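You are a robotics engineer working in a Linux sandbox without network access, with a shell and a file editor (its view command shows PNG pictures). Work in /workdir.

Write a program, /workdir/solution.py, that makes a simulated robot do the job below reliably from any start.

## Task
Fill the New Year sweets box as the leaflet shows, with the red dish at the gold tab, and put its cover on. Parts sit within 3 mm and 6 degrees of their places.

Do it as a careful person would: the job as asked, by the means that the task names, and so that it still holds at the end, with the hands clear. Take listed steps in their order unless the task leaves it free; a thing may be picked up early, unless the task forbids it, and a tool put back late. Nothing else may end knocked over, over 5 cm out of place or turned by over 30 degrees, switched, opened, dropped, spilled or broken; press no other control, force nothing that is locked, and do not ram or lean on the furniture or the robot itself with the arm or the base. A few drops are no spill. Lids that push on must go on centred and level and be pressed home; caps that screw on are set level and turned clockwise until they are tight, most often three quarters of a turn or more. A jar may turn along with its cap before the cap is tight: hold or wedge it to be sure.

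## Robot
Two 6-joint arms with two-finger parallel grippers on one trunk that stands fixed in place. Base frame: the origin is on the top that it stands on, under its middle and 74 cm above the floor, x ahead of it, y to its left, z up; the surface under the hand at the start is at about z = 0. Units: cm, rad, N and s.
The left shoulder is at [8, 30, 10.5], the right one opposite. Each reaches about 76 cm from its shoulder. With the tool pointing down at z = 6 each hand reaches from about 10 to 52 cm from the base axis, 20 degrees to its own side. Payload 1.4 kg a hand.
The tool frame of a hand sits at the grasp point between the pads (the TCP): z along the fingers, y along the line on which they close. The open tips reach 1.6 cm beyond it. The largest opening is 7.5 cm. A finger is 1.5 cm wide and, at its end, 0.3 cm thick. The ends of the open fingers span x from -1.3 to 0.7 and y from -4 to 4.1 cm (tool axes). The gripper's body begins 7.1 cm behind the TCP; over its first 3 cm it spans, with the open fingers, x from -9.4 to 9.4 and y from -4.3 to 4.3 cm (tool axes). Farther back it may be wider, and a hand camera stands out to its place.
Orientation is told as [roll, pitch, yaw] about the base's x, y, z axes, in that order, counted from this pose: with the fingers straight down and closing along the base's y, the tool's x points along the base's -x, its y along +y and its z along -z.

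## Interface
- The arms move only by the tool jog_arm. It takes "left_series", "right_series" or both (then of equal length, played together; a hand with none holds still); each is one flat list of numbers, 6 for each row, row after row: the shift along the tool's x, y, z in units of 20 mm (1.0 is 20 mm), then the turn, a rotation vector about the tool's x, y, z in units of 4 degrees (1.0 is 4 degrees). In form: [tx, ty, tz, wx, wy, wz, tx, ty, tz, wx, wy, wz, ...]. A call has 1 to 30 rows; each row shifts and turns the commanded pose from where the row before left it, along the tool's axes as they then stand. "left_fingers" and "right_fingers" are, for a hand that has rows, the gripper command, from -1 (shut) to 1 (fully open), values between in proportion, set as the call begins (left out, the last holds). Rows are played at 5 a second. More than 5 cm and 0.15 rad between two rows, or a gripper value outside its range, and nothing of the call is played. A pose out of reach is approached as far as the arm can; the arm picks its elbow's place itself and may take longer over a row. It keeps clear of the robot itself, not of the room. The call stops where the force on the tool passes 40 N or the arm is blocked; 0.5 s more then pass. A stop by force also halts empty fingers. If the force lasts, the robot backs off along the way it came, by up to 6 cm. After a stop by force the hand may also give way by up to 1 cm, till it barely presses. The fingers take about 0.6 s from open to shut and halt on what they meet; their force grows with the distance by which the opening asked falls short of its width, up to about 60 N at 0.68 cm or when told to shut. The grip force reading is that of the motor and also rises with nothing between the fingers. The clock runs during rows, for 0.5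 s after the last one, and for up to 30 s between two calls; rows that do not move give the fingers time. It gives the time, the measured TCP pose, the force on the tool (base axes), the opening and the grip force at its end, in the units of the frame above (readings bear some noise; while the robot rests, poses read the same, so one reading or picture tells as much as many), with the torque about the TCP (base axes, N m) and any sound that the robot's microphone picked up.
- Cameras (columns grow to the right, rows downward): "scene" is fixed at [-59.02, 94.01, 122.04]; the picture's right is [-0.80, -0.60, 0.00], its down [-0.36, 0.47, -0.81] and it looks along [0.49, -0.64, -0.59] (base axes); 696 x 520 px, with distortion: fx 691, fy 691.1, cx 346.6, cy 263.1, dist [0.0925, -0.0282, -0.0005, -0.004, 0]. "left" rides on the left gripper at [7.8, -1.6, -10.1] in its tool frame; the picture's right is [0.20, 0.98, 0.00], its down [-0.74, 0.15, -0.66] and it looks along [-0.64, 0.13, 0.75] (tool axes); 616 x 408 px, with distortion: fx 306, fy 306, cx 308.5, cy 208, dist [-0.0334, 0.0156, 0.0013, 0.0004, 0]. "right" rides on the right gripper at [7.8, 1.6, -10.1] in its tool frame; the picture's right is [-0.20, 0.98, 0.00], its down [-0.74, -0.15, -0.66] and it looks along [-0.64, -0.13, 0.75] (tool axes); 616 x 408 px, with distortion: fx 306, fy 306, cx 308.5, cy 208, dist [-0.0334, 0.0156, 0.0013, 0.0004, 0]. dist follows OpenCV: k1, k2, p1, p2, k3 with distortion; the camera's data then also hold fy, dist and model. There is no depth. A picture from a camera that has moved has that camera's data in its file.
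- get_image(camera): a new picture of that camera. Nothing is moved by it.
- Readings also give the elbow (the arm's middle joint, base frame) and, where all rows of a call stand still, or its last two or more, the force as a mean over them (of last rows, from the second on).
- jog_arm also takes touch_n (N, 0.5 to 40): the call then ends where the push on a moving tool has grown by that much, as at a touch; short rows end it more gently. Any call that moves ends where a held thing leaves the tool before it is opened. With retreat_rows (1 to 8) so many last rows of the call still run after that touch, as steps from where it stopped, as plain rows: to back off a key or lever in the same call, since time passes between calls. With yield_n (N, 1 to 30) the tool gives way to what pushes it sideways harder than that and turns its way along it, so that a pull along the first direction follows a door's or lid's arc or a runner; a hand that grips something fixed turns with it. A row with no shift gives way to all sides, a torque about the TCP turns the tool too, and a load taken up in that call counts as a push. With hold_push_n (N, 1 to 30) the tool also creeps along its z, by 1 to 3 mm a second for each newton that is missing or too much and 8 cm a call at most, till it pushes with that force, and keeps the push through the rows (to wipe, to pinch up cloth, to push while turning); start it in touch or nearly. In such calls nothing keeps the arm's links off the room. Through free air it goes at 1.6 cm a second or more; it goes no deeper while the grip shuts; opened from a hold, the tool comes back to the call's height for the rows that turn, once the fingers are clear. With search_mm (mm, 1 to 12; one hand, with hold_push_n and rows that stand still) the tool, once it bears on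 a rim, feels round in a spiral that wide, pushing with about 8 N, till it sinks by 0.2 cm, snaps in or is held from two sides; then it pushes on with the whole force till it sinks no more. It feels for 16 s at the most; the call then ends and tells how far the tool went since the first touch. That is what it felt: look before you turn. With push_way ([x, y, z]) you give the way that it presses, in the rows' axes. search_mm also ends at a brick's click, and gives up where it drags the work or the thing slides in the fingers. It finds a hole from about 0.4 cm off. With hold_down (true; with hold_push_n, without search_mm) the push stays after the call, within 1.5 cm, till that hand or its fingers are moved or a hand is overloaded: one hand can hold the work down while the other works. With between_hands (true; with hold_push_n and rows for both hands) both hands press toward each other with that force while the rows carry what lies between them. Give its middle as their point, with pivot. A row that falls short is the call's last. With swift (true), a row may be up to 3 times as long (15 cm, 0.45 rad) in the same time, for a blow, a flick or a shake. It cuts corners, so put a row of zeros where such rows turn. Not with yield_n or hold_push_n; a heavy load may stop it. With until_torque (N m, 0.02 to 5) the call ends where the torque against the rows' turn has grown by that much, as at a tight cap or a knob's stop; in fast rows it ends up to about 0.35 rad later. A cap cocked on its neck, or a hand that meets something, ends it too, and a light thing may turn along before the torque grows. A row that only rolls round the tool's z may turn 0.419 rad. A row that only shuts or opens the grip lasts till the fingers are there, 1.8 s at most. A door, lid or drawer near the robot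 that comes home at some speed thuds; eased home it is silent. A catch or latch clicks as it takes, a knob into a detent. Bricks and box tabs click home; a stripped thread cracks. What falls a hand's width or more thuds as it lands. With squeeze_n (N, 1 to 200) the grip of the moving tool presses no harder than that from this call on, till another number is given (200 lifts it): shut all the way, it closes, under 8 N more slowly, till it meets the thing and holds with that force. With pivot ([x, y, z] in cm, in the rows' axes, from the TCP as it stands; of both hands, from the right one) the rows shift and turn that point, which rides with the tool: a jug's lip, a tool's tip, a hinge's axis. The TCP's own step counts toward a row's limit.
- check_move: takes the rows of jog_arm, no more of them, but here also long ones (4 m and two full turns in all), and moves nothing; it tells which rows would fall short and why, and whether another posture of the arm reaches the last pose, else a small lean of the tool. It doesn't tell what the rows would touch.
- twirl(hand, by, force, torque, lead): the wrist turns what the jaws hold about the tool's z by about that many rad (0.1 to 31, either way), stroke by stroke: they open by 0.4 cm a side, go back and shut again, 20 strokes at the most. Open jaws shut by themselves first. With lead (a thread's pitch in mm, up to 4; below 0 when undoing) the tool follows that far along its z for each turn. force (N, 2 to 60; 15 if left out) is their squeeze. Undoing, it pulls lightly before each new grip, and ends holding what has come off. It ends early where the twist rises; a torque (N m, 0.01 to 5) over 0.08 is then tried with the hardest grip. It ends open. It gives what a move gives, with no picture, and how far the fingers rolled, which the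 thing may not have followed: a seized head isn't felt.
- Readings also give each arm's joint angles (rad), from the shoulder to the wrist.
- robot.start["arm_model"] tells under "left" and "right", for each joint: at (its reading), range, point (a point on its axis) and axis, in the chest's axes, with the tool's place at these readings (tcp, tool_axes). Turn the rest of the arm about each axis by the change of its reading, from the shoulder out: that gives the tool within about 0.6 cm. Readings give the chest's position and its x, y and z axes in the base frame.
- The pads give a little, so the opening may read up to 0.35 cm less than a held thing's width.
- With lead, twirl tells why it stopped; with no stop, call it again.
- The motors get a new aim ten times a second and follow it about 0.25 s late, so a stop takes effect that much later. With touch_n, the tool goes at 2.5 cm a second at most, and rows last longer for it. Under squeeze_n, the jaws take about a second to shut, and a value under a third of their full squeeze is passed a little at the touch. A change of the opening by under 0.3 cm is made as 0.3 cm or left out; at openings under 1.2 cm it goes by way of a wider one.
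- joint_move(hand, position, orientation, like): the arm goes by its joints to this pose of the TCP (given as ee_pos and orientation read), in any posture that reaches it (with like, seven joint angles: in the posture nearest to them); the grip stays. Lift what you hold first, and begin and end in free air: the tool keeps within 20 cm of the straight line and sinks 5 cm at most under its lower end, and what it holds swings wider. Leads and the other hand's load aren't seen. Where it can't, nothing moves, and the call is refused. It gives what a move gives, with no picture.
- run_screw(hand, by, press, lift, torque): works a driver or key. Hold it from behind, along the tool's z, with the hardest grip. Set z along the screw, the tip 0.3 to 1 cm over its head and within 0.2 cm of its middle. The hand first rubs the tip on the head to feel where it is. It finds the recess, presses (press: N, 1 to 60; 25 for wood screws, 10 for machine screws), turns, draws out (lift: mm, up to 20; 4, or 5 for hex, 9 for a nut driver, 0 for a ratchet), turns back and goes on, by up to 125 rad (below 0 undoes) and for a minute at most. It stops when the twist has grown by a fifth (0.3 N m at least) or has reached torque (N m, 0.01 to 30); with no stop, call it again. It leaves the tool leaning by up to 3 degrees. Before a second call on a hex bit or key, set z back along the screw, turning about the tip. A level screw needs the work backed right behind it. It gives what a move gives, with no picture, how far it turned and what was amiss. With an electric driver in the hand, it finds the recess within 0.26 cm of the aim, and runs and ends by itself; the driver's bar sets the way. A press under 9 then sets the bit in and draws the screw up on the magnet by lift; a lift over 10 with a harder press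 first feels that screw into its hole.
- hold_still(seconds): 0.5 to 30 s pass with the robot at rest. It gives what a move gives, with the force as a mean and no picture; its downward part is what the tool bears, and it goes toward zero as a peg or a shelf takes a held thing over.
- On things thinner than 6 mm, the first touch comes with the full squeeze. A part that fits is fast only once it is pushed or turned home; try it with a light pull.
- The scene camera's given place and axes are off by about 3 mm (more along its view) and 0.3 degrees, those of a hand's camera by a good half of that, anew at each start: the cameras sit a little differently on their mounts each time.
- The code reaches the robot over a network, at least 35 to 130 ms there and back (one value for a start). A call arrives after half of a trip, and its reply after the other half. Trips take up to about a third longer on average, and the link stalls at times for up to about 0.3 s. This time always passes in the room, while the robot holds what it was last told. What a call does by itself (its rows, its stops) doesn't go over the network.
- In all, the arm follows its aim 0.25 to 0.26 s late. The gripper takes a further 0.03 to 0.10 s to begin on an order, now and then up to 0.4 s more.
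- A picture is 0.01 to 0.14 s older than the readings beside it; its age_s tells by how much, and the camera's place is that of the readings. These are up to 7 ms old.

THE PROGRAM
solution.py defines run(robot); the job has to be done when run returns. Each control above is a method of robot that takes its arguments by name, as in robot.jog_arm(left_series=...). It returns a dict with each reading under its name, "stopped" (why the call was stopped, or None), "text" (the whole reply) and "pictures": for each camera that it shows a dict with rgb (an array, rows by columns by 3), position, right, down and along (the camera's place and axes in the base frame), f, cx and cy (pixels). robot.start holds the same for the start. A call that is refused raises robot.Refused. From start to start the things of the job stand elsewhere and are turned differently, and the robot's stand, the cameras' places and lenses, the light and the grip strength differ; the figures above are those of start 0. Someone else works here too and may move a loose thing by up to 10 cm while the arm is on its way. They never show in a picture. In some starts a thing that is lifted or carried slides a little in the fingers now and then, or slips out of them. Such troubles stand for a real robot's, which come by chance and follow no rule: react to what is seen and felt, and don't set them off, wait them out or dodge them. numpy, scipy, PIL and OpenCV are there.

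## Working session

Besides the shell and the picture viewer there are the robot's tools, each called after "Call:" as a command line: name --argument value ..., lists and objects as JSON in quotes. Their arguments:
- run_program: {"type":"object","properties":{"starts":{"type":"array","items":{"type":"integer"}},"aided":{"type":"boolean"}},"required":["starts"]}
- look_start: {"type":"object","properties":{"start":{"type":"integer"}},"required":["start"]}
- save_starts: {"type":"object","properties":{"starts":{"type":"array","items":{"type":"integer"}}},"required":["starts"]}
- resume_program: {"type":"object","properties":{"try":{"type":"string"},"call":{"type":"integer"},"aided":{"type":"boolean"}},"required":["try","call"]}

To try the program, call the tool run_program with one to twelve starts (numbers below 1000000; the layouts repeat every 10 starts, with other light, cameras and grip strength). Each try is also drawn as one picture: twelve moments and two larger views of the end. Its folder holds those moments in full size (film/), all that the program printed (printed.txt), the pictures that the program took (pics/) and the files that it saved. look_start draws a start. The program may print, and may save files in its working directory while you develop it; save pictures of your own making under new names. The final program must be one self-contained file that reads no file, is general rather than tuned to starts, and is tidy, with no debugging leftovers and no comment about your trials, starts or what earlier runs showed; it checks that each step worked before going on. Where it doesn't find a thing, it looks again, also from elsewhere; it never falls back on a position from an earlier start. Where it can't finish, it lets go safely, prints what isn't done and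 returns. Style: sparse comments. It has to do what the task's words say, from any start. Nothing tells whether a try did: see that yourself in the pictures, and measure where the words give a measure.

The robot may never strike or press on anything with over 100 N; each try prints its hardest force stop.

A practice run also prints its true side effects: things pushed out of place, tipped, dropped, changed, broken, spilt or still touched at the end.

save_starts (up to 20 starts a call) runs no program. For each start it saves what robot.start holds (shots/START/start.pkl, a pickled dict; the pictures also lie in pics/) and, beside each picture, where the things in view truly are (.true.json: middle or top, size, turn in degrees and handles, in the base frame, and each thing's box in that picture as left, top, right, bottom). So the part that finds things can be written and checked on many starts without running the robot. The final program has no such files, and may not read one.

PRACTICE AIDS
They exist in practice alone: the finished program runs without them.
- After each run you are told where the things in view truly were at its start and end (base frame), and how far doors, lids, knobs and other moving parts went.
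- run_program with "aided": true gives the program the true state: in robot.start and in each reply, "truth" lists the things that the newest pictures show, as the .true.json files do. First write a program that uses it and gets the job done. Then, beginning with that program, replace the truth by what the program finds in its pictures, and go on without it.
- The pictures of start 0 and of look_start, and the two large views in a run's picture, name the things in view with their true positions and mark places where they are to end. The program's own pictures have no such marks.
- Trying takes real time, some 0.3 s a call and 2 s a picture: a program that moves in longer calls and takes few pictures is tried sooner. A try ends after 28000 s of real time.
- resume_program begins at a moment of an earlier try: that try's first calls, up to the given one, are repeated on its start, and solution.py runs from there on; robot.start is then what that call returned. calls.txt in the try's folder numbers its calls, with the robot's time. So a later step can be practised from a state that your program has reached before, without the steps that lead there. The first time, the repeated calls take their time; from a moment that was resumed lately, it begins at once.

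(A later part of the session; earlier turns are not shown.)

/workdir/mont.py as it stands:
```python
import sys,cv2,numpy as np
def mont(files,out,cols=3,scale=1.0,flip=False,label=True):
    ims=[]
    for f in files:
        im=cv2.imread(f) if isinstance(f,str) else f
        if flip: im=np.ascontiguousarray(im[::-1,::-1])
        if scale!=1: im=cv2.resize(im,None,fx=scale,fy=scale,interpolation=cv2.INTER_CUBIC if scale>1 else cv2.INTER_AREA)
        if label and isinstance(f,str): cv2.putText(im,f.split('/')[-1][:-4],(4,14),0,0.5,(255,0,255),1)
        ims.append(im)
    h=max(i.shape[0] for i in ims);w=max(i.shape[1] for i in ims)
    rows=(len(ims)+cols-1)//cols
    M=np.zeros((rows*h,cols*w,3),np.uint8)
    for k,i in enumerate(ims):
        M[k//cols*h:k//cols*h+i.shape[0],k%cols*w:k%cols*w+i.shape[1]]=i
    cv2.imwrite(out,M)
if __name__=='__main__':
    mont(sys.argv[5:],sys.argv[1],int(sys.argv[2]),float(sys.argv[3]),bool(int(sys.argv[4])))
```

View /workdir/runs/018_start33/film.png

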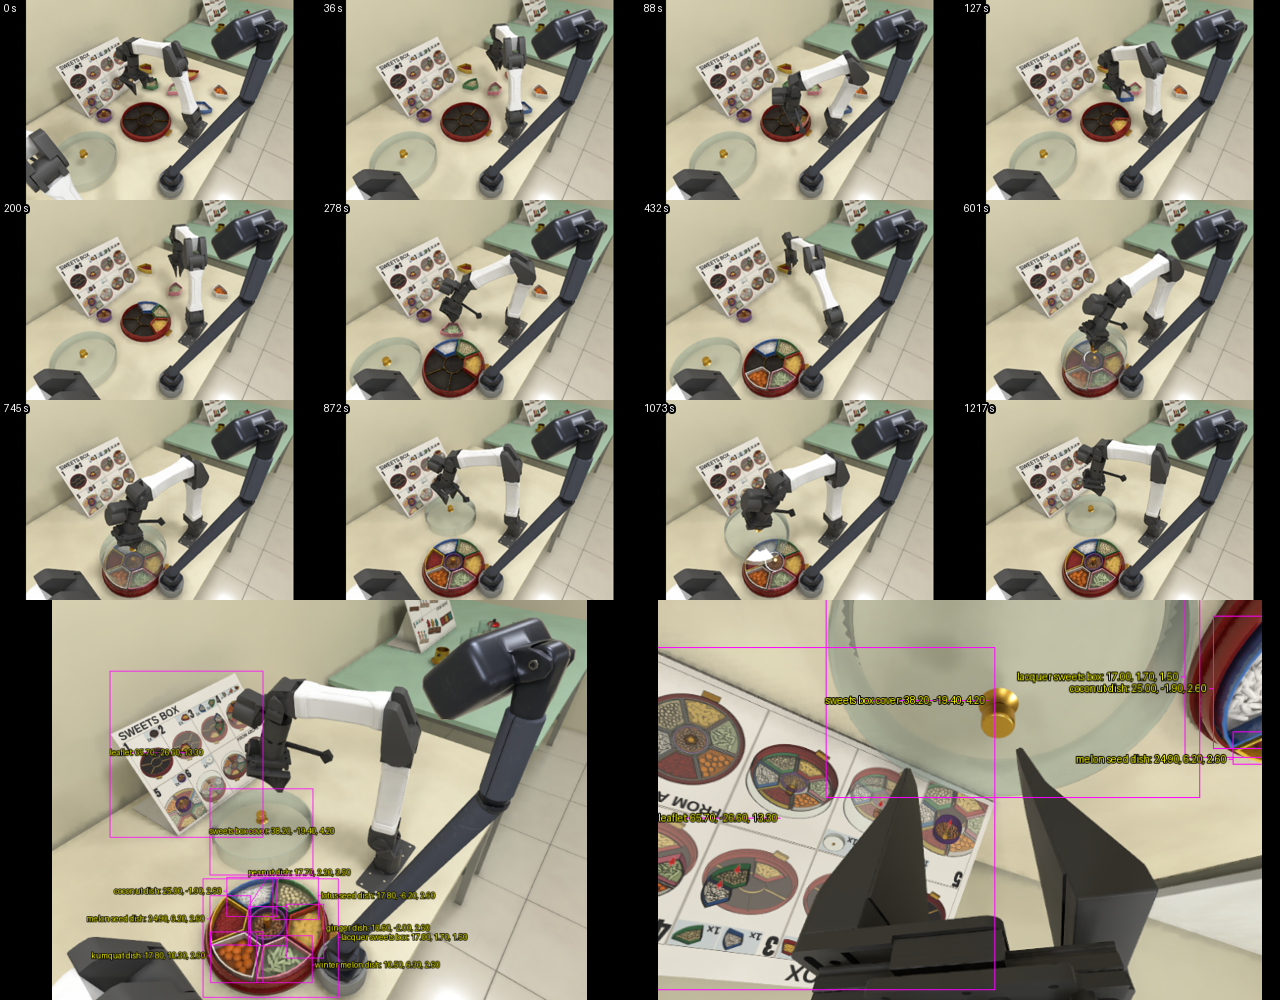

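```bash
cd /workdir; grep -n "STATE\|LOOK\|TROUBLE\|SLIP\|new stay\|STOP\|^pick\|^in hand\|^gripped" runs/018_start33/debug.txt | cut -c1-230 | sed -n 30,75p
```

```text
89:LOOK 22 t 134.5 tcp [ 31.96 -24.56   7.92] blue:0.98/101 box:0.86/183
94:LOOK 23 t 137.8 tcp [ 31.98 -24.69   5.98] blue:0.98/101 box:0.85/175
100:LOOK 24 t 141.8 tcp [ 32.   -24.65   4.34] blue:0.98/87 box:0.72/136
104:LOOK 25 t 145.9 tcp [ 31.72 -24.83   8.91] box:0.86/180 green:0.95/44 blue:0.88/94
105:STATE green clock 145.9 pictures 25
107:LOOK 26 t 150.4 tcp [ 41.6  -45.87   7.92] box:0.82/145 green:0.74/91
108:pick green [-0.06  0.03 -0.02 -0.    0.   -0.01] grasp [-3.6  -0.1   3.25] 0.0 lean 0.12
113:gripped 0.25 58.5 [-1.6, -0.3, 3.0] [ 0.29 -1.02  1.05]
115:LOOK 27 t 160.3 tcp [ 41.35 -45.95   7.77] green:0.81/82 box:0.79/191
116:in hand [0.27 0.36 0.79] [-0.1   0.36  0.23] 0.25
118:LOOK 28 t 166.2 tcp [ 27.35 -24.62   8.75] green:0.82/83 box:0.76/183 purple:0.79/32
121:LOOK 29 t 168.0 tcp [ 27.06 -24.64   7.78] green:0.86/86 box:0.73/170 purple:0.91/30
126:LOOK 30 t 171.1 tcp [ 27.09 -24.79   5.79] green:0.72/73 box:0.74/155
132:LOOK 31 t 175.1 tcp [ 27.05 -24.75   4.3 ] green:0.83/73 box:0.67/127
136:LOOK 32 t 179.3 tcp [ 27.07 -24.5    8.89] box:0.81/187 green:0.88/95 pink:0.74/66 purple:0.83/43
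137:STATE pink clock 179.3 pictures 32
139:LOOK 33 t 183.1 tcp [ 26.89 -51.7    7.93] white:0.65/100 pink:0.85/118
140:pick pink [-0.01  0.06  0.08 -0.    0.   -0.  ] grasp [-3.6   0.1   3.25] 0.0 lean 0.15
145:gripped 0.25 58.0 [-0.6, 0.9, 1.9] [-0.29  0.21  0.62]
146:STOP stopped in row 7 (right hand): the held thing left the tool; the commanded pose is now the measured one [] [ 26.89 -51.64   8.49] 0.0
147:SLIPPED pink it has slipped out of the fingers
149:LOOK 34 t 197.0 tcp [ 28.71 -49.88  14.61] yellow:0.58/93 pink:0.82/107
151:LOOK 35 t 202.1 tcp [ 26.78 -51.79   7.68] white:0.70/112 pink:0.82/112
152:pick pink [-0.08 -0.13  0.11 -0.    0.   -0.01] grasp [-3.6   0.1   3.25] 0.0 lean 0.15
156:gripped 0.25 57.6 [1.5, -0.6, 3.4] [0.77 0.03 0.21]
158:LOOK 36 t 210.9 tcp [ 26.65 -51.7    8.01] pink:0.87/107 white:0.64/104
159:in hand [ 0.01 -0.44  0.27] [-0.65  0.44 -0.25] 0.25
162:  new stay box 21.61
164:LOOK 37 t 217.3 tcp [ 29.09 -17.9    8.74] pink:0.47/62 box:0.86/73
165:STOP stopped in row 13 (right hand): the held thing left the tool; the commanded pose is now the measured one [] [18.73 -0.88 10.12] 0.0
166:SLIPPED pink it has slipped out of the fingers
167:  new stay box 5.77
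170:LOOK 38 t 225.5 tcp [16.19 -0.07 14.12] box:0.70/260
172:LOOK 39 t 229.6 tcp [18.24  0.33 14.51] box:0.71/272
174:LOOK 40 t 234.9 tcp [14.59  1.76 14.47] box:0.70/243 pink:0.78/124
176:LOOK 41 t 241.1 tcp [ 34.05 -13.82   7.79] pink:0.87/114
177:pick pink [ 0.32 -0.11 -0.   -0.   -0.   -0.  ] grasp [-3.6   0.25  3.38] 10.0 lean 0.15
182:gripped 0.25 58.2 [-0.3, 0.5, 2.3] [-0.62  0.24 -0.39]
184:LOOK 42 t 251.0 tcp [ 33.64 -13.68   8.2 ] pink:0.50/61 box:0.62/38
185:in hand [ 2.01 -3.98 -5.65] [-2.76 -2.79  0.35] 0.25
186:TROUBLE pink it has slid in the fingers
188:LOOK 43 t 253.7 tcp [ 32.72 -14.08   9.47] pink:0.50/62 box:0.62/45
192:LOOK 44 t 262.1 tcp [ 32.03 -14.25   8.18] box:0.65/50 pink:0.83/107
193:  new stay cover 6.5
194:LOOK 45 t 264.2 tcp [ 28.86 -12.67  14.57] box:0.68/164 pink:0.92/115 cover:0.94/84
197:LOOK 46 t 267.4 tcp [ 32.21 -14.31   7.95] box:0.67/51 purple:0.75/31 cover:0.91/42
```

```bash
cd /workdir; cat show.py dev.py; sed -n 156,168p runs/018_start33/debug.txt | cut -c1-250; python3 show.py 018_start33 36 37 38 42; ls runs/018_start33 runs/018_start33/film; awk '$0 ~ /2[012][0-9]\./' runs/018_start33/calls.txt | head -30
```

```text
"""show.py run idx... : draws logged views with their fits"""
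from dev import *
run=sys.argv[1];L=load(run);ims=[]
for i in map(int,sys.argv[2:]):
    e=L[i];v=view_of(e)
    fits=[]
    for n,(P,q,c,x) in e['fits'].items():
        loc=inv(v.camera)
        others=[(SHAPES[o],loc@T) for o,T in e['poses'].items() if o!=n and o in e['sure']]
        inside={o:t for o,t in e['in_box'].items() if n=='box' and o!='cover'};others=[(SHAPES[o],loc@T) for o,T in e['poses'].items() if o!=n and o in e['sure'] and o not in inside];f=Fit(v,[(SHAPES[n],SHAPES[n].edges,pose())]+[(SHAPES[o],SHAPES[o].rim,t) for o,t in inside.items()],P,others,(.01,.01,.01,.001,.001,.001),.1);fits.append(f)
    im=draw(v,fits,s=1.5 if e['q'] is not None else 1.2,flip=e['q'] is not None)
    for n,(P,q,c,x) in e['fits'].items():
        p=v.pixels(P[:3,3])*1.5;p=(np.array(im.shape[1::-1])-p).clip(20,[im.shape[1]-80,im.shape[0]-10])
        cv2.putText(im,f'{n} {q:.2f}',tuple(int(t) for t in p),0,.55,(255,255,0),2)
    cv2.putText(im,str(i),(5,25),0,.8,(0,255,255),2)
    c=np.zeros((624,924,3),np.uint8);c[:im.shape[0],:im.shape[1]]=im[:624,:924];ims.append(c)
while len(ims)%2 and len(ims)>1: ims.append(ims[0]*0)
cv2.imwrite('/tmp/a.png',np.vstack([np.hstack(ims[i:i+2]) for i in range(0,len(ims),2)]))
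import pickle,json,glob,time,sys
from mont import mont
for f in sorted(glob.glob('/workdir/src/[a-y]_*.py')): exec(compile(open(f).read(),f,'exec'))
np.set_printoptions(precision=2,suppress=True,linewidth=220)
NAME={'ginger dish':'red','lotus seed dish':'green','coconut dish':'blue','melon seed dish':'yellow','kumquat dish':'white','winter melon dish':'pink','peanut dish':'purple','lacquer sweets box':'box','sweets box cover':'cover'}
def truth_poses(things):
    if isinstance(things,dict): things=things['things']
    out={}
    for o in things:
        n=NAME.get(o['name'])
        if n: out[n]=upright(o['centre'][0],o['centre'][1],np.radians(o['yaw']+(-90 if n=='box' else 90)),o['foot_top_z'][0])
        if n=='box': out[n]=out[n]@pose([-.9,0,0])
    return out
def shot(s): return pickle.load(open(f'/workdir/shots/{s}/start.pkl','rb')),truth_poses(json.load(open(f'/workdir/shots/{s}/pics/000_scene.true.json')))
def draw(view,fits,s=2,flip=True,shade=True):
    rgb=view.picture['rgb']
    if shade: rgb=(rgb*(.6+.4*view.free[...,None])+(1-view.free[...,None])*[0,0,50]).clip(0,255).astype(np.uint8)
    im=cv2.resize(np.ascontiguousarray(rgb[...,::-1]),None,fx=s,fy=s,interpolation=cv2.INTER_CUBIC)
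    for f in fits:
        if not hasattr(f,'edges'): continue
        uv=(view.pixels(apply(f.pose,f.edges['point']))+.5)*s-.5
        for p,g in zip(uv,f.agreeing): cv2.circle(im,tuple(int(x) for x in np.round(p*8)),8,(0,255,0) if g else (255,0,255),-1,cv2.LINE_AA,3)
    return np.ascontiguousarray(im[::-1,::-1]) if flip else im
def reading_pose(r,side):
    o=r[side+'_orientation'];return pose(r[side+'_ee_pos'],about_z(o[2])@rotation([0,o[1],0])@rotation([o[0],0,0])@FINGERS_DOWN)
def debug(*a): print(*a)
def log_view(*a): pass
def load(run):
    d=glob.glob(f'/workdir/runs/{run}*')[0] if not run.startswith('/') else run;L=[]
    with open(d+'/log.pkl','rb') as f:
        while True:
            try: e=pickle.load(f)
            except EOFError: break
            e['picture']['rgb']=cv2.imdecode(e.pop('jpg'),1);L.append(e)
    return L
def view_of(e):
    v=View(e['picture'],e['camera'])
    if e['q'] is not None:
        v.free[-82:]=0
        for side in(1,-1):
            S=apply(inv(e['mount']),finger_sections(e['opening'],side))
            for a,b,m in zip(S,S[1:],(4,7,10)): v.blank(np.vstack([a,b]),m)
    return v
class FakeRobot:
    def __init__(s,start): s.start=start
    def check_move(s,**k): return 'every row is in reach'
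def job_of(run,e):
    st=int(run.split('start')[1]);R=FakeRobot(shot(st%20 if st<20 else st%10)[0]);j=Job(R);w=j.world
    j.arm.offsets,j.arm.shift=e['cal'][:6],e['cal'][6:9];j.arm.q=j.arm.aim=e['q'];j.arm.opening=e['opening']
    w.given_mount=e['mount'];w.poses=dict(e['poses']);w.sure=set(e['sure']);w.held=e['held'];w.in_hand=e['in_hand'];w.in_box=dict(e['in_box']);w.pictures=e['n']
    w.stays={n:Stay(T) for n,T in w.poses.items() if abs(T[2,3])<.3 and n!=w.held};w.history=list(w.stays.values())
    w.oriented=True;w.handled=set(w.poses)-set(w.stays);w.leaflet=e.get('leaflet',upright(56,-27,0))
    return j
gripped 0.25 57.6 [1.5, -0.6, 3.4] [0.77 0.03 0.21]
  follow pink ['0.87/107']
LOOK 36 t 210.9 tcp [ 26.65 -51.7    8.01] pink:0.87/107 white:0.64/104
in hand [ 0.01 -0.44  0.27] [-0.65  0.44 -0.25] 0.25
  follow pink ['0.07/9', '0.46/60', '0.47/62']
  sought box ['0.00/0', '0.86/73']
  new stay box 21.61
tab [0.96 0.   0.   0.   0.   0.  ]
LOOK 37 t 217.3 tcp [ 29.09 -17.9    8.74] pink:0.47/62 box:0.86/73
STOP stopped in row 13 (right hand): the held thing left the tool; the commanded pose is now the measured one [] [18.73 -0.88 10.12] 0.0
SLIPPED pink it has slipped out of the fingers
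  new stay box 5.77
  sought pink ['0.03/3', '0.11/14', '0.10/12', '0.06/6', '0.10/12', '0.17/21', '0.26/27', '0.43/58', '0.09/10', '0.26/23', '0.17/18', '0.21/23', '0.18/19']
runs/018_start33:
calls.txt
debug.txt
film
film.png
log.pkl
pics
printed.txt
solution.py
state_blue.pkl
state_cover.pkl
state_green.pkl
state_pink.pkl
state_purple.pkl
state_red.pkl
state_white.pkl
state_yellow.pkl

runs/018_start33/film:
00_0s.png
01_36s.png
02_88s.png
03_127s.png
04_200s.png
05_278s.png
06_432s.png
07_601s.png
08_745s.png
09_872s.png
10_1073s.png
11_1217s.png
143 200.0 s jog_arm
144 200.1 s check_move
145 202.1 s jog_arm
146 202.2 s get_image
147 203.9 s jog_arm
148 205.5 s jog_arm
149 206.9 s jog_arm
150 208.8 s jog_arm
151 210.9 s jog_arm
152 211.0 s get_image
153 211.4 s check_move
154 217.3 s jog_arm
155 217.4 s get_image
156 218.0 s check_move
157 221.2 s jog_arm
158 222.8 s jog_arm
159 222.9 s check_move
160 225.5 s jog_arm
161 225.6 s get_image
162 226.8 s check_move
163 229.6 s jog_arm
164 229.7 s get_image
930 1200.3 s jog_arm
931 1200.5 s check_move
932 1205.3 s jog_arm
933 1205.4 s get_image
934 1207.4 s jog_arm
935 1208.6 s jog_arm
936 1209.8 s jog_arm
937 1211.0 s jog_arm
```

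View /tmp/a.png

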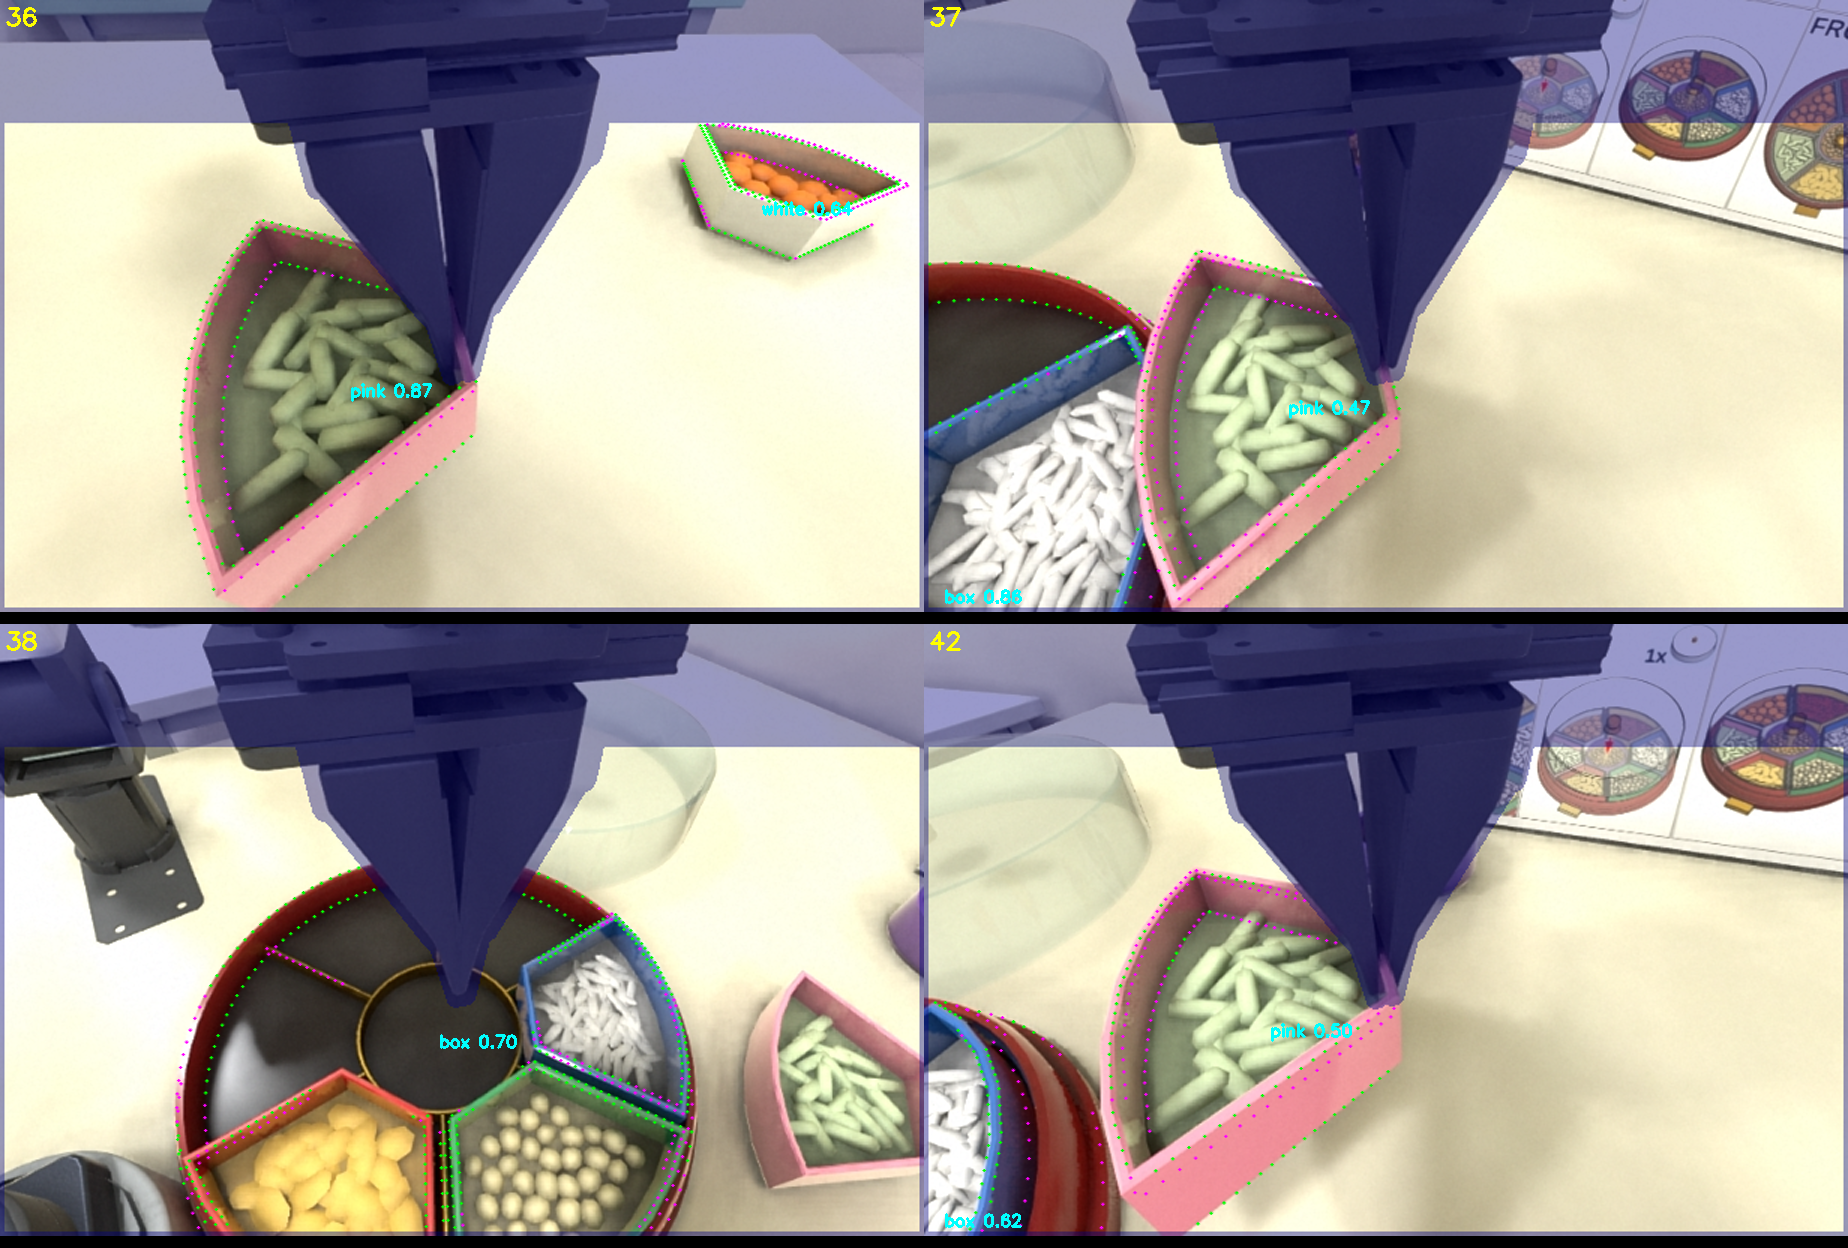

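```bash
cd /workdir; for s in 30 31; do echo == $s; sed -n '/STATE purple/,$p' runs/018_start$s/debug.txt | grep -v "arrive\|  lower" | cut -c1-200 | head -50; done
```

```text
== 30
STATE purple clock 358.6 pictures 65
plan purple 9 direct 1.48
LOOK 67 t 364.4 tcp [47.67 -8.18  9.2 ] purple:0.81/114
pick purple [-0.1   0.02  0.1  -0.01  0.01 -0.  ] grasp [0.26 0.31 4.61] 20.0 lean 0.64
gripped 1.5 59.1 [-1.3, 0.4, 0.4] [-0.18 -0.15 -0.44]
  follow purple ['0.79/84']
LOOK 68 t 376.1 tcp [47.91 -8.73  9.47] purple:0.79/84
in hand [ 1.03 -0.75  2.02] [-0.03 -0.22  0.  ] 1.5
  follow purple ['0.75/79']
LOOK 69 t 380.7 tcp [ 27.98 -20.16   9.97] purple:0.75/79 box:0.77/293 cover:0.91/40
  follow purple ['0.80/84']
LOOK 70 t 383.7 tcp [ 28.23 -20.38   9.07] purple:0.80/84 box:0.74/290 cover:0.90/39
insert 4.7 0 [-0.4  -0.1  37.46] [ 0.08 -0.11 -0.  ] 1.5
  follow purple ['0.84/77']
LOOK 71 t 386.8 tcp [ 28.08 -20.56   6.78] purple:0.84/77 box:0.74/310 cover:0.81/31
insert 2.65 0 [-0.16  2.12 14.16] [-0.   -0.16 -0.  ] 1.5
  follow purple ['0.84/78']
LOOK 72 t 388.5 tcp [ 28.21 -20.42   6.96] purple:0.84/78 box:0.74/306 cover:0.79/30
insert 2.65 1 [-1.06  0.54 16.05] [-0.4  0.1  0. ] 1.5
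  follow purple ['0.88/79']
LOOK 73 t 392.3 tcp [ 28.1  -20.36   5.48] purple:0.88/79 box:0.71/299
bottom [-0.38  1.56  1.4 ] [ 0.07 -0.29 -0.  ]
  follow purple ['0.84/75']
LOOK 74 t 395.4 tcp [ 28.09 -20.26   6.99] purple:0.84/75 box:0.75/309 cover:0.83/33
insert 2.65 0 [ 0.84 -0.68 16.31] [-0.08  0.11  0.  ] 1.5
  follow purple ['0.87/78']
LOOK 75 t 399.3 tcp [ 28.11 -20.42   5.49] purple:0.87/78 box:0.71/301
bottom [0.06 1.13 1.27] [ 0.13 -0.02 -0.  ]
  as seated purple 0.89/111 0.88/109
seated? purple [-0.17  0.68  0.72] [0.03 0.16 0.  ]
LOOK 76 t 403.4 tcp [ 28.08 -20.51   9.74] box:0.72/342 purple:0.89/111 cover:0.87/39
  as seated red 0.77/95 0.76/96
  as seated green 0.80/72 0.81/72
  as seated blue 0.94/113 0.95/113
  as seated yellow 0.52/54 0.66/66
  as seated white 0.86/68 0.86/67
  as seated pink 0.55/43 0.58/46
  as seated purple 0.91/102 0.90/102
seated? purple [-0.27  0.5   0.12] [-0.02  0.05  0.  ]
seated? white [-0.16 -0.67  0.06] [ 0.01 -0.03  0.16]
seated? red [0.6  0.96 0.13] [-0.1   0.01 -0.39]
seated? yellow [ 1.09  1.66 -3.88] [1.33 2.63 1.54]
seated? pink [-0.28 -0.5   0.06] [-0.   -0.02  0.14]
seated? green [ 0.08 -0.74  0.1 ] [ 0.01 -0.04 -0.12]
seated? blue [-0.09 -0.14  0.28] [ 0.1  -0.02  0.04]
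LOOK 77 t 406.5 tcp [ 24.95 -25.7   19.  ] box:0.75/530 red:0.77/95 green:0.80/72 blue:0.94/113 yellow:0.66/66 white:0.86/68 pink:0.55/43 purple:0.91/102 cover:0.85/50
STATE cover clock 406.5 pictures 76
plan cover 8 direct 1.74
  sought cover ['0.34/53', '0.34/52']
LOOK 78 t 413.4 tcp [26.65 12.19 12.52] 
== 31
STATE purple clock 340.9 pictures 63
plan purple 8 direct 1.69
LOOK 64 t 351.4 tcp [47.82 -2.88  9.44] purple:0.85/114 cover:0.92/56
pick purple [ 0.11 -0.12  0.   -0.01 -0.   -0.  ] grasp [0.2  0.35 4.61] 20.0 lean 0.6
gripped 1.5 54.9 [2.9, 1.3, 0.8] [ 0.69 -0.93  2.24]
  follow purple ['0.80/88']
LOOK 65 t 360.9 tcp [47.74 -2.78 10.13] purple:0.80/88 cover:0.87/55
in hand [-0.39  0.68  0.3 ] [-0.08 -0.3   0.  ] 1.5
  follow purple ['0.77/85']
LOOK 66 t 366.4 tcp [ 26.94 -22.63  10.17] purple:0.77/85 box:0.83/326
  follow purple ['0.78/86']
LOOK 67 t 370.8 tcp [ 26.92 -23.12   9.69] purple:0.78/86 box:0.86/346
insert 4.7 0 [ 0.05  0.28 39.23] [-0.1  -0.11  0.  ] 1.5
  follow purple ['0.87/81']
LOOK 68 t 373.8 tcp [ 26.89 -23.13   7.31] purple:0.87/81 box:0.85/362
insert 2.65 0 [ 0.3   0.79 15.4 ] [ 0.21 -0.25  0.  ] 1.5
  follow purple ['0.87/82']
LOOK 69 t 377.7 tcp [ 26.91 -23.17   5.83] purple:0.87/82 box:0.89/346
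bottom [-0.23  0.38  0.48] [ 0.12 -0.02  0.  ]
  as seated purple 0.91/115 0.91/115
seated? purple [-0.15  0.4   0.22] [ 0.05 -0.02  0.  ]
LOOK 70 t 382.1 tcp [ 26.87 -23.23  10.21] box:0.88/395 purple:0.91/115
  as seated red 0.71/62 0.73/70
  as seated green 0.92/100 0.92/100
  as seated blue 0.99/73 0.97/70
  as seated yellow 0.89/125 0.88/124
  as seated white 0.93/86 0.93/86
  as seated pink 0.65/48 0.66/49
  as seated purple 0.93/108 0.93/108
seated? red [0.42 0.19 0.07] [ 0.01 -0.02  0.17]
seated? blue [0.73 0.41 0.03] [0.05 0.   0.51]
seated? green [ 0.73 -0.48  0.05] [-0.01  0.03 -0.12]
seated? yellow [ 0.51 -0.88 -0.31] [-0.07  0.12 -0.5 ]
seated? pink [-0.2  -0.1  -0.02] [-0.    0.03 -0.2 ]
seated? white [-0.08  0.03 -0.05] [ 0.04  0.05 -0.15]
seated? purple [ 0.09 -0.11 -0.1 ] [ 0.   -0.03 -0.  ]
LOOK 71 t 387.4 tcp [ 24.32 -28.34  19.07] box:0.84/594 red:0.71/62 green:0.92/100 blue:0.99/73 yellow:0.89/125 white:0.93/86 pink:0.65/48 purple:0.93/108 cover:0.84/63
STATE cover clock 387.4 pictures 71
plan cover 3 direct 3.07
LOOK 72 t 394.8 tcp [40.93 18.14 12.57] cover:0.81/110
pick cover [-0.38 -0.01  0.26  0.02  0.    0.  ] grasp [-0.58 -0.48  8.02] 50.0 lean 1.31
gripped 2.53 55.1 [0.1, -0.4, 1.9] [-0.31 -0.76  1.28]
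  follow cover ['0.65/81']
LOOK 73 t 406.0 tcp [40.1  17.38 13.57] cover:0.65/81
in hand [-0.75 -1.36  1.34] [ 0.22 -0.6  -0.  ] 2.53
  follow cover ['0.78/95']
  sought box ['0.47/209', '0.48/210']
LOOK 74 t 414.2 tcp [ 25.84 -22.94  14.48] cover:0.78/95
  follow cover ['0.76/92']
LOOK 75 t 416.6 tcp [ 24.93 -22.98  19.81] cover:0.76/92 box:0.71/176
```

```bash
cd /workdir; for s in 29 34 28 33; do echo == $s; sed -n '/STATE cover/,$p' runs/018_start$s/debug.txt | grep -v "arrive\|  lower" | cut -c1-200 | head -32; done
```

```text
== 29
STATE cover clock 341.6 pictures 64
plan cover 6 direct 1.98
LOOK 65 t 349.0 tcp [35.59 13.45 12.22] cover:0.76/113
pick cover [-0.07 -0.13  0.16 -0.    0.01  0.  ] grasp [ 0.3  -0.53  8.12] 36.0 lean 0.6
gripped 2.51 56.8 [-0.7, -0.8, 0.3] [ 0.92 -0.7  -1.74]
  follow cover ['0.66/78']
LOOK 66 t 360.2 tcp [35.43 12.91 13.76] cover:0.66/78
in hand [ 1.52 -2.68  3.5 ] [0.05 0.32 0.  ] 2.51
  follow cover ['0.72/88']
  sought box ['0.01/2']
LOOK 67 t 366.4 tcp [ 29.91 -18.47  16.59] cover:0.72/88
  follow cover ['0.78/95']
  sought box ['0.00/0']
LOOK 68 t 368.9 tcp [ 29.1  -18.66  21.68] cover:0.78/95
  follow cover ['0.76/96']
  sought box ['0.00/0']
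LOOK 69 t 371.7 tcp [ 37.45 -18.88  21.61] cover:0.76/96
  follow cover ['0.74/93']
  sought box ['0.00/0']
LOOK 70 t 375.0 tcp [29.52 -9.71 21.89] cover:0.74/93
NO ROUTE [ 20.97 -18.44  23.62]
  follow cover ['0.78/97']
  sought box ['0.00/0']
LOOK 71 t 378.7 tcp [ 29.28 -27.42  22.22] cover:0.78/97
TROUBLE cover the box does not show
  follow cover ['0.76/100']
LOOK 72 t 385.1 tcp [33.06  7.85 14.07] cover:0.76/100
LOOK 73 t 392.0 tcp [33.35  8.43 12.28] cover:0.80/122
  sought box ['0.03/18', '0.67/408', '0.67/407', '0.67/411', '0.66/407']
  new stay box 7.81
tab [3.41 0.05 0.02 1.03 0.   0.04]
LOOK 74 t 395.9 tcp [ 26.27 -21.32  14.2 ] box:0.67/411 cover:0.96/62
== 34
STATE cover clock 407.5 pictures 83
plan cover 5 direct 1.99
LOOK 84 t 414.6 tcp [39.21 10.12 12.45] cover:0.65/95
pick cover [-0.    0.09  0.2  -0.01 -0.01  0.  ] grasp [0.21 0.57 8.12] 36.0 lean 0.94
gripped 2.53 60.2 [-0.1, 0.1, 2.7] [1.56 0.11 1.29]
  follow cover ['0.68/83']
LOOK 85 t 423.2 tcp [38.93  9.63 14.25] cover:0.68/83
in hand [0.36 1.91 2.  ] [-0.35  0.07  0.  ] 2.53
  follow cover ['0.71/87']
  sought box ['0.56/285', '0.57/286']
LOOK 86 t 429.4 tcp [ 29.18 -24.93  14.37] cover:0.71/87 box:0.57/286
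  follow cover ['0.68/81']
  sought box ['0.54/271']
LOOK 87 t 434.1 tcp [ 29.62 -25.02  12.89] cover:0.68/81 box:0.54/271
insert 4.8 0 [-0.43  1.53 37.12] [-0.59  0.47  0.  ] 2.53
  follow cover ['0.63/62', '0.61/61', '0.64/64']
  sought box ['0.50/261']
LOOK 88 t 436.8 tcp [ 29.69 -24.95  11.7 ] cover:0.64/64
  follow cover ['0.64/65', '0.60/65', '0.64/69']
  sought box ['0.49/259']
LOOK 89 t 436.8 tcp [ 29.69 -24.95  11.69] cover:0.64/69
TROUBLE cover it or the box does not show
  follow cover ['0.77/94']
LOOK 90 t 444.5 tcp [36.81  5.01 13.8 ] cover:0.77/94
LOOK 91 t 452.5 tcp [37.84  6.57 12.45] cover:0.82/118
LOOK 92 t 455.3 tcp [33.85  1.75 17.92] cover:0.70/112
plan cover 7 direct 1.73
  sought cover ['0.57/87', '0.58/90', '0.61/93', '0.54/83', '0.16/23', '0.09/12', '0.13/19', '0.11/14', '0.11/13', '0.18/27']
LOOK 93 t 457.8 tcp [37.34  6.21 12.32] cover:0.61/93
pick cover [-0.1   0.09  0.06  0.    0.01 -0.  ] grasp [ 0.09 -0.5   8.14] 28.0 lean 0.6
gripped 2.53 59.0 [0.1, 1.8, -0.2] [ 0.92 -0.79  0.96]
  follow cover ['0.71/82']
== 28
STATE cover clock 458.4 pictures 82
plan cover 3 direct 3.01
LOOK 84 t 466.0 tcp [41.06 14.42 12.78] cover:0.60/87
pick cover [-0.3   0.24  0.28  0.01  0.01 -0.  ] grasp [-0.23 -0.65  8.08] 43.0 lean 0.98
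gripped 2.51 56.3 [0.0, 0.4, 0.3] [ 1.06 -1.28 -2.22]
  follow cover ['0.59/72', '0.75/89']
LOOK 85 t 476.4 tcp [40.88 14.01 13.91] cover:0.75/89
in hand [-2.37 -6.61  4.87] [0.45 0.03 0.  ] 2.51
  follow cover ['0.71/84']
LOOK 86 t 483.7 tcp [ 24.97 -24.6   14.16] cover:0.71/84 box:0.62/310
  follow cover ['0.68/80']
LOOK 87 t 488.2 tcp [ 25.46 -24.88  12.03] cover:0.68/80 box:0.61/307
insert 4.8 0 [ 0.13 -1.31 34.1 ] [ 0.48 -0.13 -0.  ] 2.51
  follow cover ['0.56/46', '0.50/41', '0.58/47']
  sought box ['0.57/316', '0.05/41', '0.04/33', '0.05/37', '0.03/27', '0.03/19']
LOOK 88 t 489.9 tcp [ 25.52 -24.86  10.99] cover:0.58/47 box:0.57/316
insert 3.5 0 [-0.18 -1.84 24.37] [ 0.26 -0.06  0.  ] 2.51
  follow cover ['0.59/50', '0.60/52', '0.61/53']
  sought box ['0.57/301', '0.03/22', '0.05/38', '0.05/40', '0.03/26', '0.02/18']
LOOK 89 t 494.4 tcp [ 25.73 -24.87  11.03] cover:0.61/53 box:0.57/301
insert 3.5 1 [ 0.68  0.75 24.69] [ 0.51  0.23 -0.  ] 2.51
  follow cover ['0.62/47', '0.61/46', '0.59/45']
  sought box ['0.40/255', '0.04/26', '0.07/49', '0.05/30', '0.06/40', '0.03/21']
LOOK 90 t 500.6 tcp [ 25.72 -24.78   8.6 ] cover:0.62/47
  follow cover ['0.59/45', '0.57/43', '0.55/42']
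  sought box ['0.39/255', '0.04/30', '0.07/50', '0.05/33', '0.05/34', '0.03/22']
LOOK 91 t 500.6 tcp [ 25.72 -24.79   8.6 ] cover:0.59/45
TROUBLE cover it or the box does not show
  follow cover ['0.61/72', '0.63/73', '0.64/76']
LOOK 92 t 511.2 tcp [32.46  5.62 13.32] cover:0.64/76
LOOK 93 t 522.8 tcp [33.32  6.79 11.96] cover:0.84/121
  sought cover ['0.46/74', '0.49/80', '0.48/78', '0.20/32', '0.13/22', '0.21/34', '0.48/77', '0.49/79', '0.15/23', '0.48/77']
== 33
STATE cover clock 560.0 pictures 99
plan cover 3 direct 2.27
LOOK 100 t 566.5 tcp [37.87 18.98 12.81] cover:0.66/96
pick cover [ 0.24 -0.17  0.05 -0.01  0.01 -0.  ] grasp [ 0.59 -0.34  8.08] 43.0 lean 0.87
gripped 2.54 57.8 [0.9, 1.0, 0.5] [0.47 0.45 0.59]
  follow cover ['0.70/90']
LOOK 101 t 576.9 tcp [37.93 18.33 14.1 ] cover:0.70/90
in hand [-1.22  1.98  2.7 ] [0.85 0.89 0.  ] 2.54
  follow cover ['0.48/61', '0.28/36', '0.18/24']
  sought box ['0.39/178', '0.04/27', '0.03/19', '0.03/20', '0.03/24', '0.03/19', '0.39/178']
LOOK 102 t 582.1 tcp [17.34  2.17 14.34] cover:0.48/61
  follow cover ['0.63/80', '0.66/84']
  sought box ['0.37/146']
LOOK 103 t 585.4 tcp [17.01  1.1  20.  ] cover:0.66/84
  follow cover ['0.67/85']
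LOOK 104 t 588.3 tcp [25.89  1.26 20.01] cover:0.67/85 box:0.61/79
  follow cover ['0.51/64', '0.33/43', '0.48/61']
  sought box ['0.42/199', '0.03/23', '0.03/24', '0.04/25', '0.03/21', '0.02/13', '0.42/198']
LOOK 105 t 591.1 tcp [17.23  1.98 14.12] cover:0.51/64
  follow cover ['0.65/82']
  sought box ['0.43/167']
LOOK 106 t 594.6 tcp [17.12  0.96 19.88] cover:0.65/82
  follow cover ['0.68/84']
  sought box ['0.59/90']
LOOK 107 t 597.5 tcp [25.87  0.92 19.84] cover:0.68/84 box:0.59/90
  follow cover ['0.62/77', '0.62/78', '0.61/78']
  sought box ['0.40/191', '0.03/18', '0.03/21', '0.02/17', '0.02/17', '0.02/14', '0.40/191']
LOOK 108 t 600.6 tcp [17.16  1.94 14.16] cover:0.62/78
  follow cover ['0.64/82', '0.65/82', '0.63/78']
  sought box ['0.42/162']
LOOK 109 t 604.0 tcp [16.92  0.99 20.02] cover:0.65/82
  follow cover ['0.69/87']
```

View /workdir/runs/018_start31/film.png

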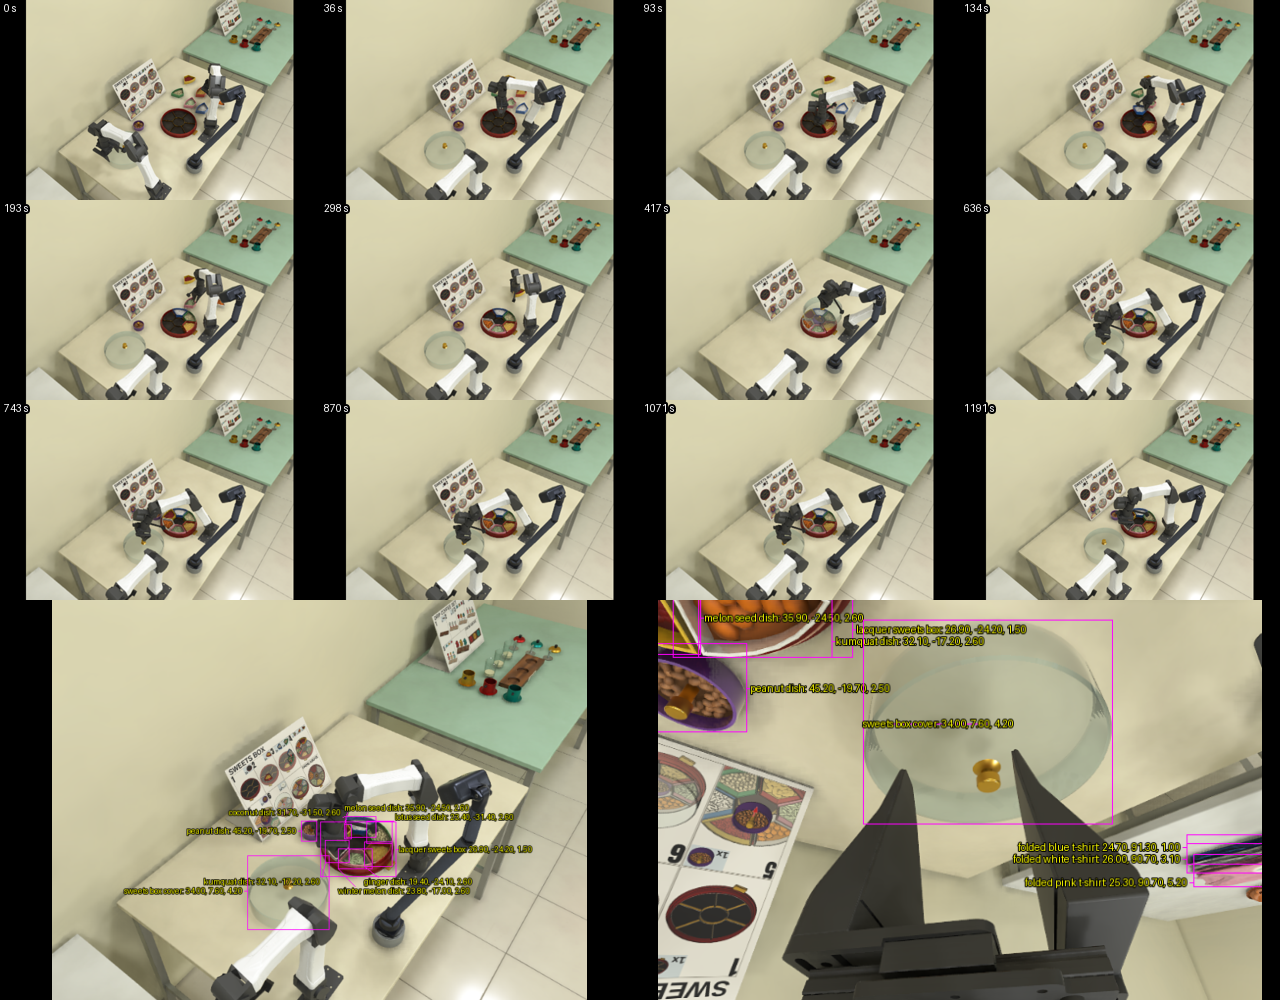

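```bash
cd /workdir; sed -n '/STATE cover/,$p' runs/018_start31/debug.txt | grep  "LOOK\|TROUB\|purple\|^insert\|^bottom" | cut -c1-200 | head -90
```

```text
LOOK 72 t 394.8 tcp [40.93 18.14 12.57] cover:0.81/110
LOOK 73 t 406.0 tcp [40.1  17.38 13.57] cover:0.65/81
LOOK 74 t 414.2 tcp [ 25.84 -22.94  14.48] cover:0.78/95
LOOK 75 t 416.6 tcp [ 24.93 -22.98  19.81] cover:0.76/92 box:0.71/176
LOOK 76 t 418.5 tcp [ 25.71 -23.05  14.3 ] cover:0.77/93
LOOK 77 t 421.0 tcp [ 24.93 -23.    19.76] cover:0.74/90 box:0.70/185
LOOK 78 t 422.9 tcp [ 25.79 -23.12  14.28] cover:0.69/85 box:0.51/242
LOOK 79 t 424.7 tcp [ 25.83 -23.13  14.26] cover:0.73/90 box:0.52/240
LOOK 80 t 429.4 tcp [ 26.73 -23.24  12.61] cover:0.75/92
LOOK 81 t 429.4 tcp [ 26.73 -23.24  12.6 ] cover:0.75/92
TROUBLE cover it or the box does not show
LOOK 82 t 437.8 tcp [32.16  7.65 13.73] cover:0.68/81
LOOK 83 t 448.8 tcp [32.93  9.06 12.34] cover:0.73/90
LOOK 84 t 452.9 tcp [30.18  4.66 18.18] cover:0.71/116
LOOK 85 t 455.5 tcp [33.38  9.03 12.07] cover:0.65/100
LOOK 86 t 467.9 tcp [33.12  8.19 14.82] cover:0.86/103
LOOK 87 t 473.8 tcp [ 26.56 -22.99  15.23] cover:0.87/105 box:0.55/298
LOOK 88 t 479.2 tcp [ 26.99 -23.07  12.87] cover:0.87/104 box:0.53/296
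insert 4.8 0 [ 0.57  0.67 36.29] [ 0.21 -0.09 -0.  ] 2.53
LOOK 89 t 481.9 tcp [ 26.93 -23.13  11.76] cover:0.71/73 box:0.51/295
insert 3.5 0 [ 0.24  0.77 24.7 ] [0.29 0.1  0.  ] 2.53
LOOK 90 t 488.0 tcp [ 26.97 -23.19   9.19] cover:0.86/65
LOOK 91 t 488.0 tcp [ 26.97 -23.19   9.19] cover:0.87/66
TROUBLE cover it or the box does not show
LOOK 92 t 498.4 tcp [32.24  8.25 14.37] cover:0.92/109
LOOK 93 t 508.4 tcp [33.17  8.73 12.83] cover:0.65/101
LOOK 94 t 511.1 tcp [30.14  4.67 18.09] cover:0.82/133
LOOK 95 t 513.7 tcp [33.25  9.2  12.36] cover:0.61/96
LOOK 96 t 525.5 tcp [32.83  8.23 14.57] cover:0.86/100
LOOK 97 t 531.2 tcp [ 26.38 -23.1   14.89] cover:0.88/102 box:0.58/314
LOOK 98 t 536.6 tcp [ 26.91 -23.06  12.84] cover:0.86/100 box:0.57/316
insert 4.8 0 [-0.01  1.11 37.47] [ 0.14 -0.26  0.  ] 2.53
LOOK 99 t 540.3 tcp [ 26.86 -23.19  11.41] cover:0.75/67
LOOK 100 t 540.3 tcp [ 26.85 -23.19  11.38] cover:0.74/67 box:0.51/294
insert 3.5 0 [-1.56  0.04 23.15] [0.07 0.14 0.  ] 2.53
LOOK 101 t 544.3 tcp [ 26.91 -23.18  11.41] cover:0.71/67 box:0.51/294
insert 3.5 1 [-0.11  0.23 23.04] [ 0.02 -0.05  0.  ] 2.53
LOOK 102 t 550.3 tcp [ 26.9  -23.24   9.07] cover:0.84/61
LOOK 103 t 550.3 tcp [ 26.9  -23.24   9.06] cover:0.85/62
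TROUBLE cover it or the box does not show
LOOK 104 t 560.6 tcp [32.51  8.17 14.32] cover:0.85/99
LOOK 105 t 570.7 tcp [33.28  8.79 13.1 ] cover:0.66/101
LOOK 106 t 572.9 tcp [30.28  4.87 17.95] cover:0.67/107
LOOK 107 t 575.6 tcp [33.16  9.19 12.04] cover:0.65/102
LOOK 108 t 588.2 tcp [32.8   8.33 14.69] cover:0.87/105
LOOK 109 t 594.1 tcp [ 26.57 -22.92  15.12] cover:0.86/102 box:0.59/320
LOOK 110 t 599.6 tcp [ 26.67 -23.2   12.76] cover:0.87/105 box:0.56/314
insert 4.8 0 [-0.5   2.78 35.22] [-0.32 -0.2  -0.  ] 2.51
LOOK 111 t 603.3 tcp [ 26.99 -23.12  11.45] cover:0.78/70 box:0.52/302
insert 3.5 0 [ 0.4   0.02 21.97] [0.25 0.09 0.  ] 2.51
LOOK 112 t 608.4 tcp [ 26.97 -23.27   9.15] cover:0.88/67
LOOK 113 t 608.4 tcp [ 26.97 -23.27   9.15] cover:0.88/67
TROUBLE cover it or the box does not show
LOOK 114 t 618.6 tcp [32.32  8.2  14.27] cover:0.89/107
LOOK 115 t 626.9 tcp [33.5   8.78 13.17] cover:0.79/120
LOOK 116 t 629.6 tcp [30.34  4.49 17.8 ] cover:0.73/118
LOOK 117 t 632.2 tcp [33.24  8.88 12.29] cover:0.62/97
LOOK 118 t 644.9 tcp [32.83  8.17 14.5 ] cover:0.86/99
LOOK 119 t 650.7 tcp [ 26.36 -23.08  14.77] cover:0.84/97 box:0.57/314
LOOK 120 t 656.2 tcp [ 26.78 -23.25  12.55] cover:0.81/94 box:0.56/314
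insert 4.8 0 [ 0.48  0.29 36.56] [-0.78  0.15 -0.  ] 2.53
LOOK 121 t 660.0 tcp [ 26.85 -23.32  11.48] cover:0.76/87
LOOK 122 t 660.0 tcp [ 26.85 -23.32  11.46] cover:0.78/89
TROUBLE cover it or the box does not show
LOOK 123 t 669.7 tcp [32.17  8.15 14.29] cover:0.91/105
LOOK 124 t 680.2 tcp [33.1   8.53 12.79] cover:0.89/137
LOOK 125 t 682.5 tcp [30.2   4.5  17.95] cover:0.76/124
LOOK 126 t 685.1 tcp [33.15  8.74 12.34] cover:0.62/96
LOOK 127 t 696.4 tcp [32.78  8.2  14.55] cover:0.81/96
LOOK 128 t 702.1 tcp [ 26.38 -23.09  14.74] cover:0.84/99 box:0.55/302
LOOK 129 t 707.9 tcp [ 26.92 -23.15  12.68] cover:0.86/101 box:0.58/321
insert 4.8 0 [ 0.36  0.17 36.33] [-0.16 -0.19 -0.  ] 2.53
LOOK 130 t 710.8 tcp [ 26.75 -23.24  11.58] cover:0.79/82 box:0.52/305
insert 3.5 0 [ 0.25  0.79 24.66] [-0.18  0.06  0.  ] 2.53
LOOK 131 t 718.1 tcp [ 26.86 -23.27   8.98] cover:0.82/61
LOOK 132 t 718.1 tcp [ 26.86 -23.27   8.97] cover:0.82/61
TROUBLE cover it or the box does not show
LOOK 133 t 728.7 tcp [32.34  8.18 14.3 ] cover:0.90/106
LOOK 134 t 737.8 tcp [33.32  8.61 12.56] cover:0.67/105
LOOK 135 t 740.1 tcp [30.56  4.67 17.97] cover:0.77/124
LOOK 136 t 743.1 tcp [33.34  8.81 12.19] cover:0.63/98
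LOOK 137 t 755.1 tcp [33.23  8.19 14.94] cover:0.88/108
LOOK 138 t 760.9 tcp [ 26.49 -22.92  15.27] cover:0.88/109 box:0.57/308
LOOK 139 t 766.4 tcp [ 26.87 -23.38  12.88] cover:0.85/105 box:0.54/293
insert 4.8 0 [ 2.95 -0.79 35.8 ] [-0.15 -0.18  0.  ] 2.51
LOOK 140 t 772.0 tcp [ 27.11 -23.18  12.95] cover:0.84/103 box:0.58/309
insert 4.8 1 [-1.03  0.8  36.61] [0.21 0.48 0.  ] 2.51
LOOK 141 t 775.7 tcp [ 26.98 -23.31  11.69] cover:0.73/74 box:0.53/295
insert 3.5 0 [ 0.79  0.04 23.81] [ 0.01 -0.05  0.  ] 2.51
LOOK 142 t 781.7 tcp [ 27.05 -23.34   9.27] cover:0.86/69
```

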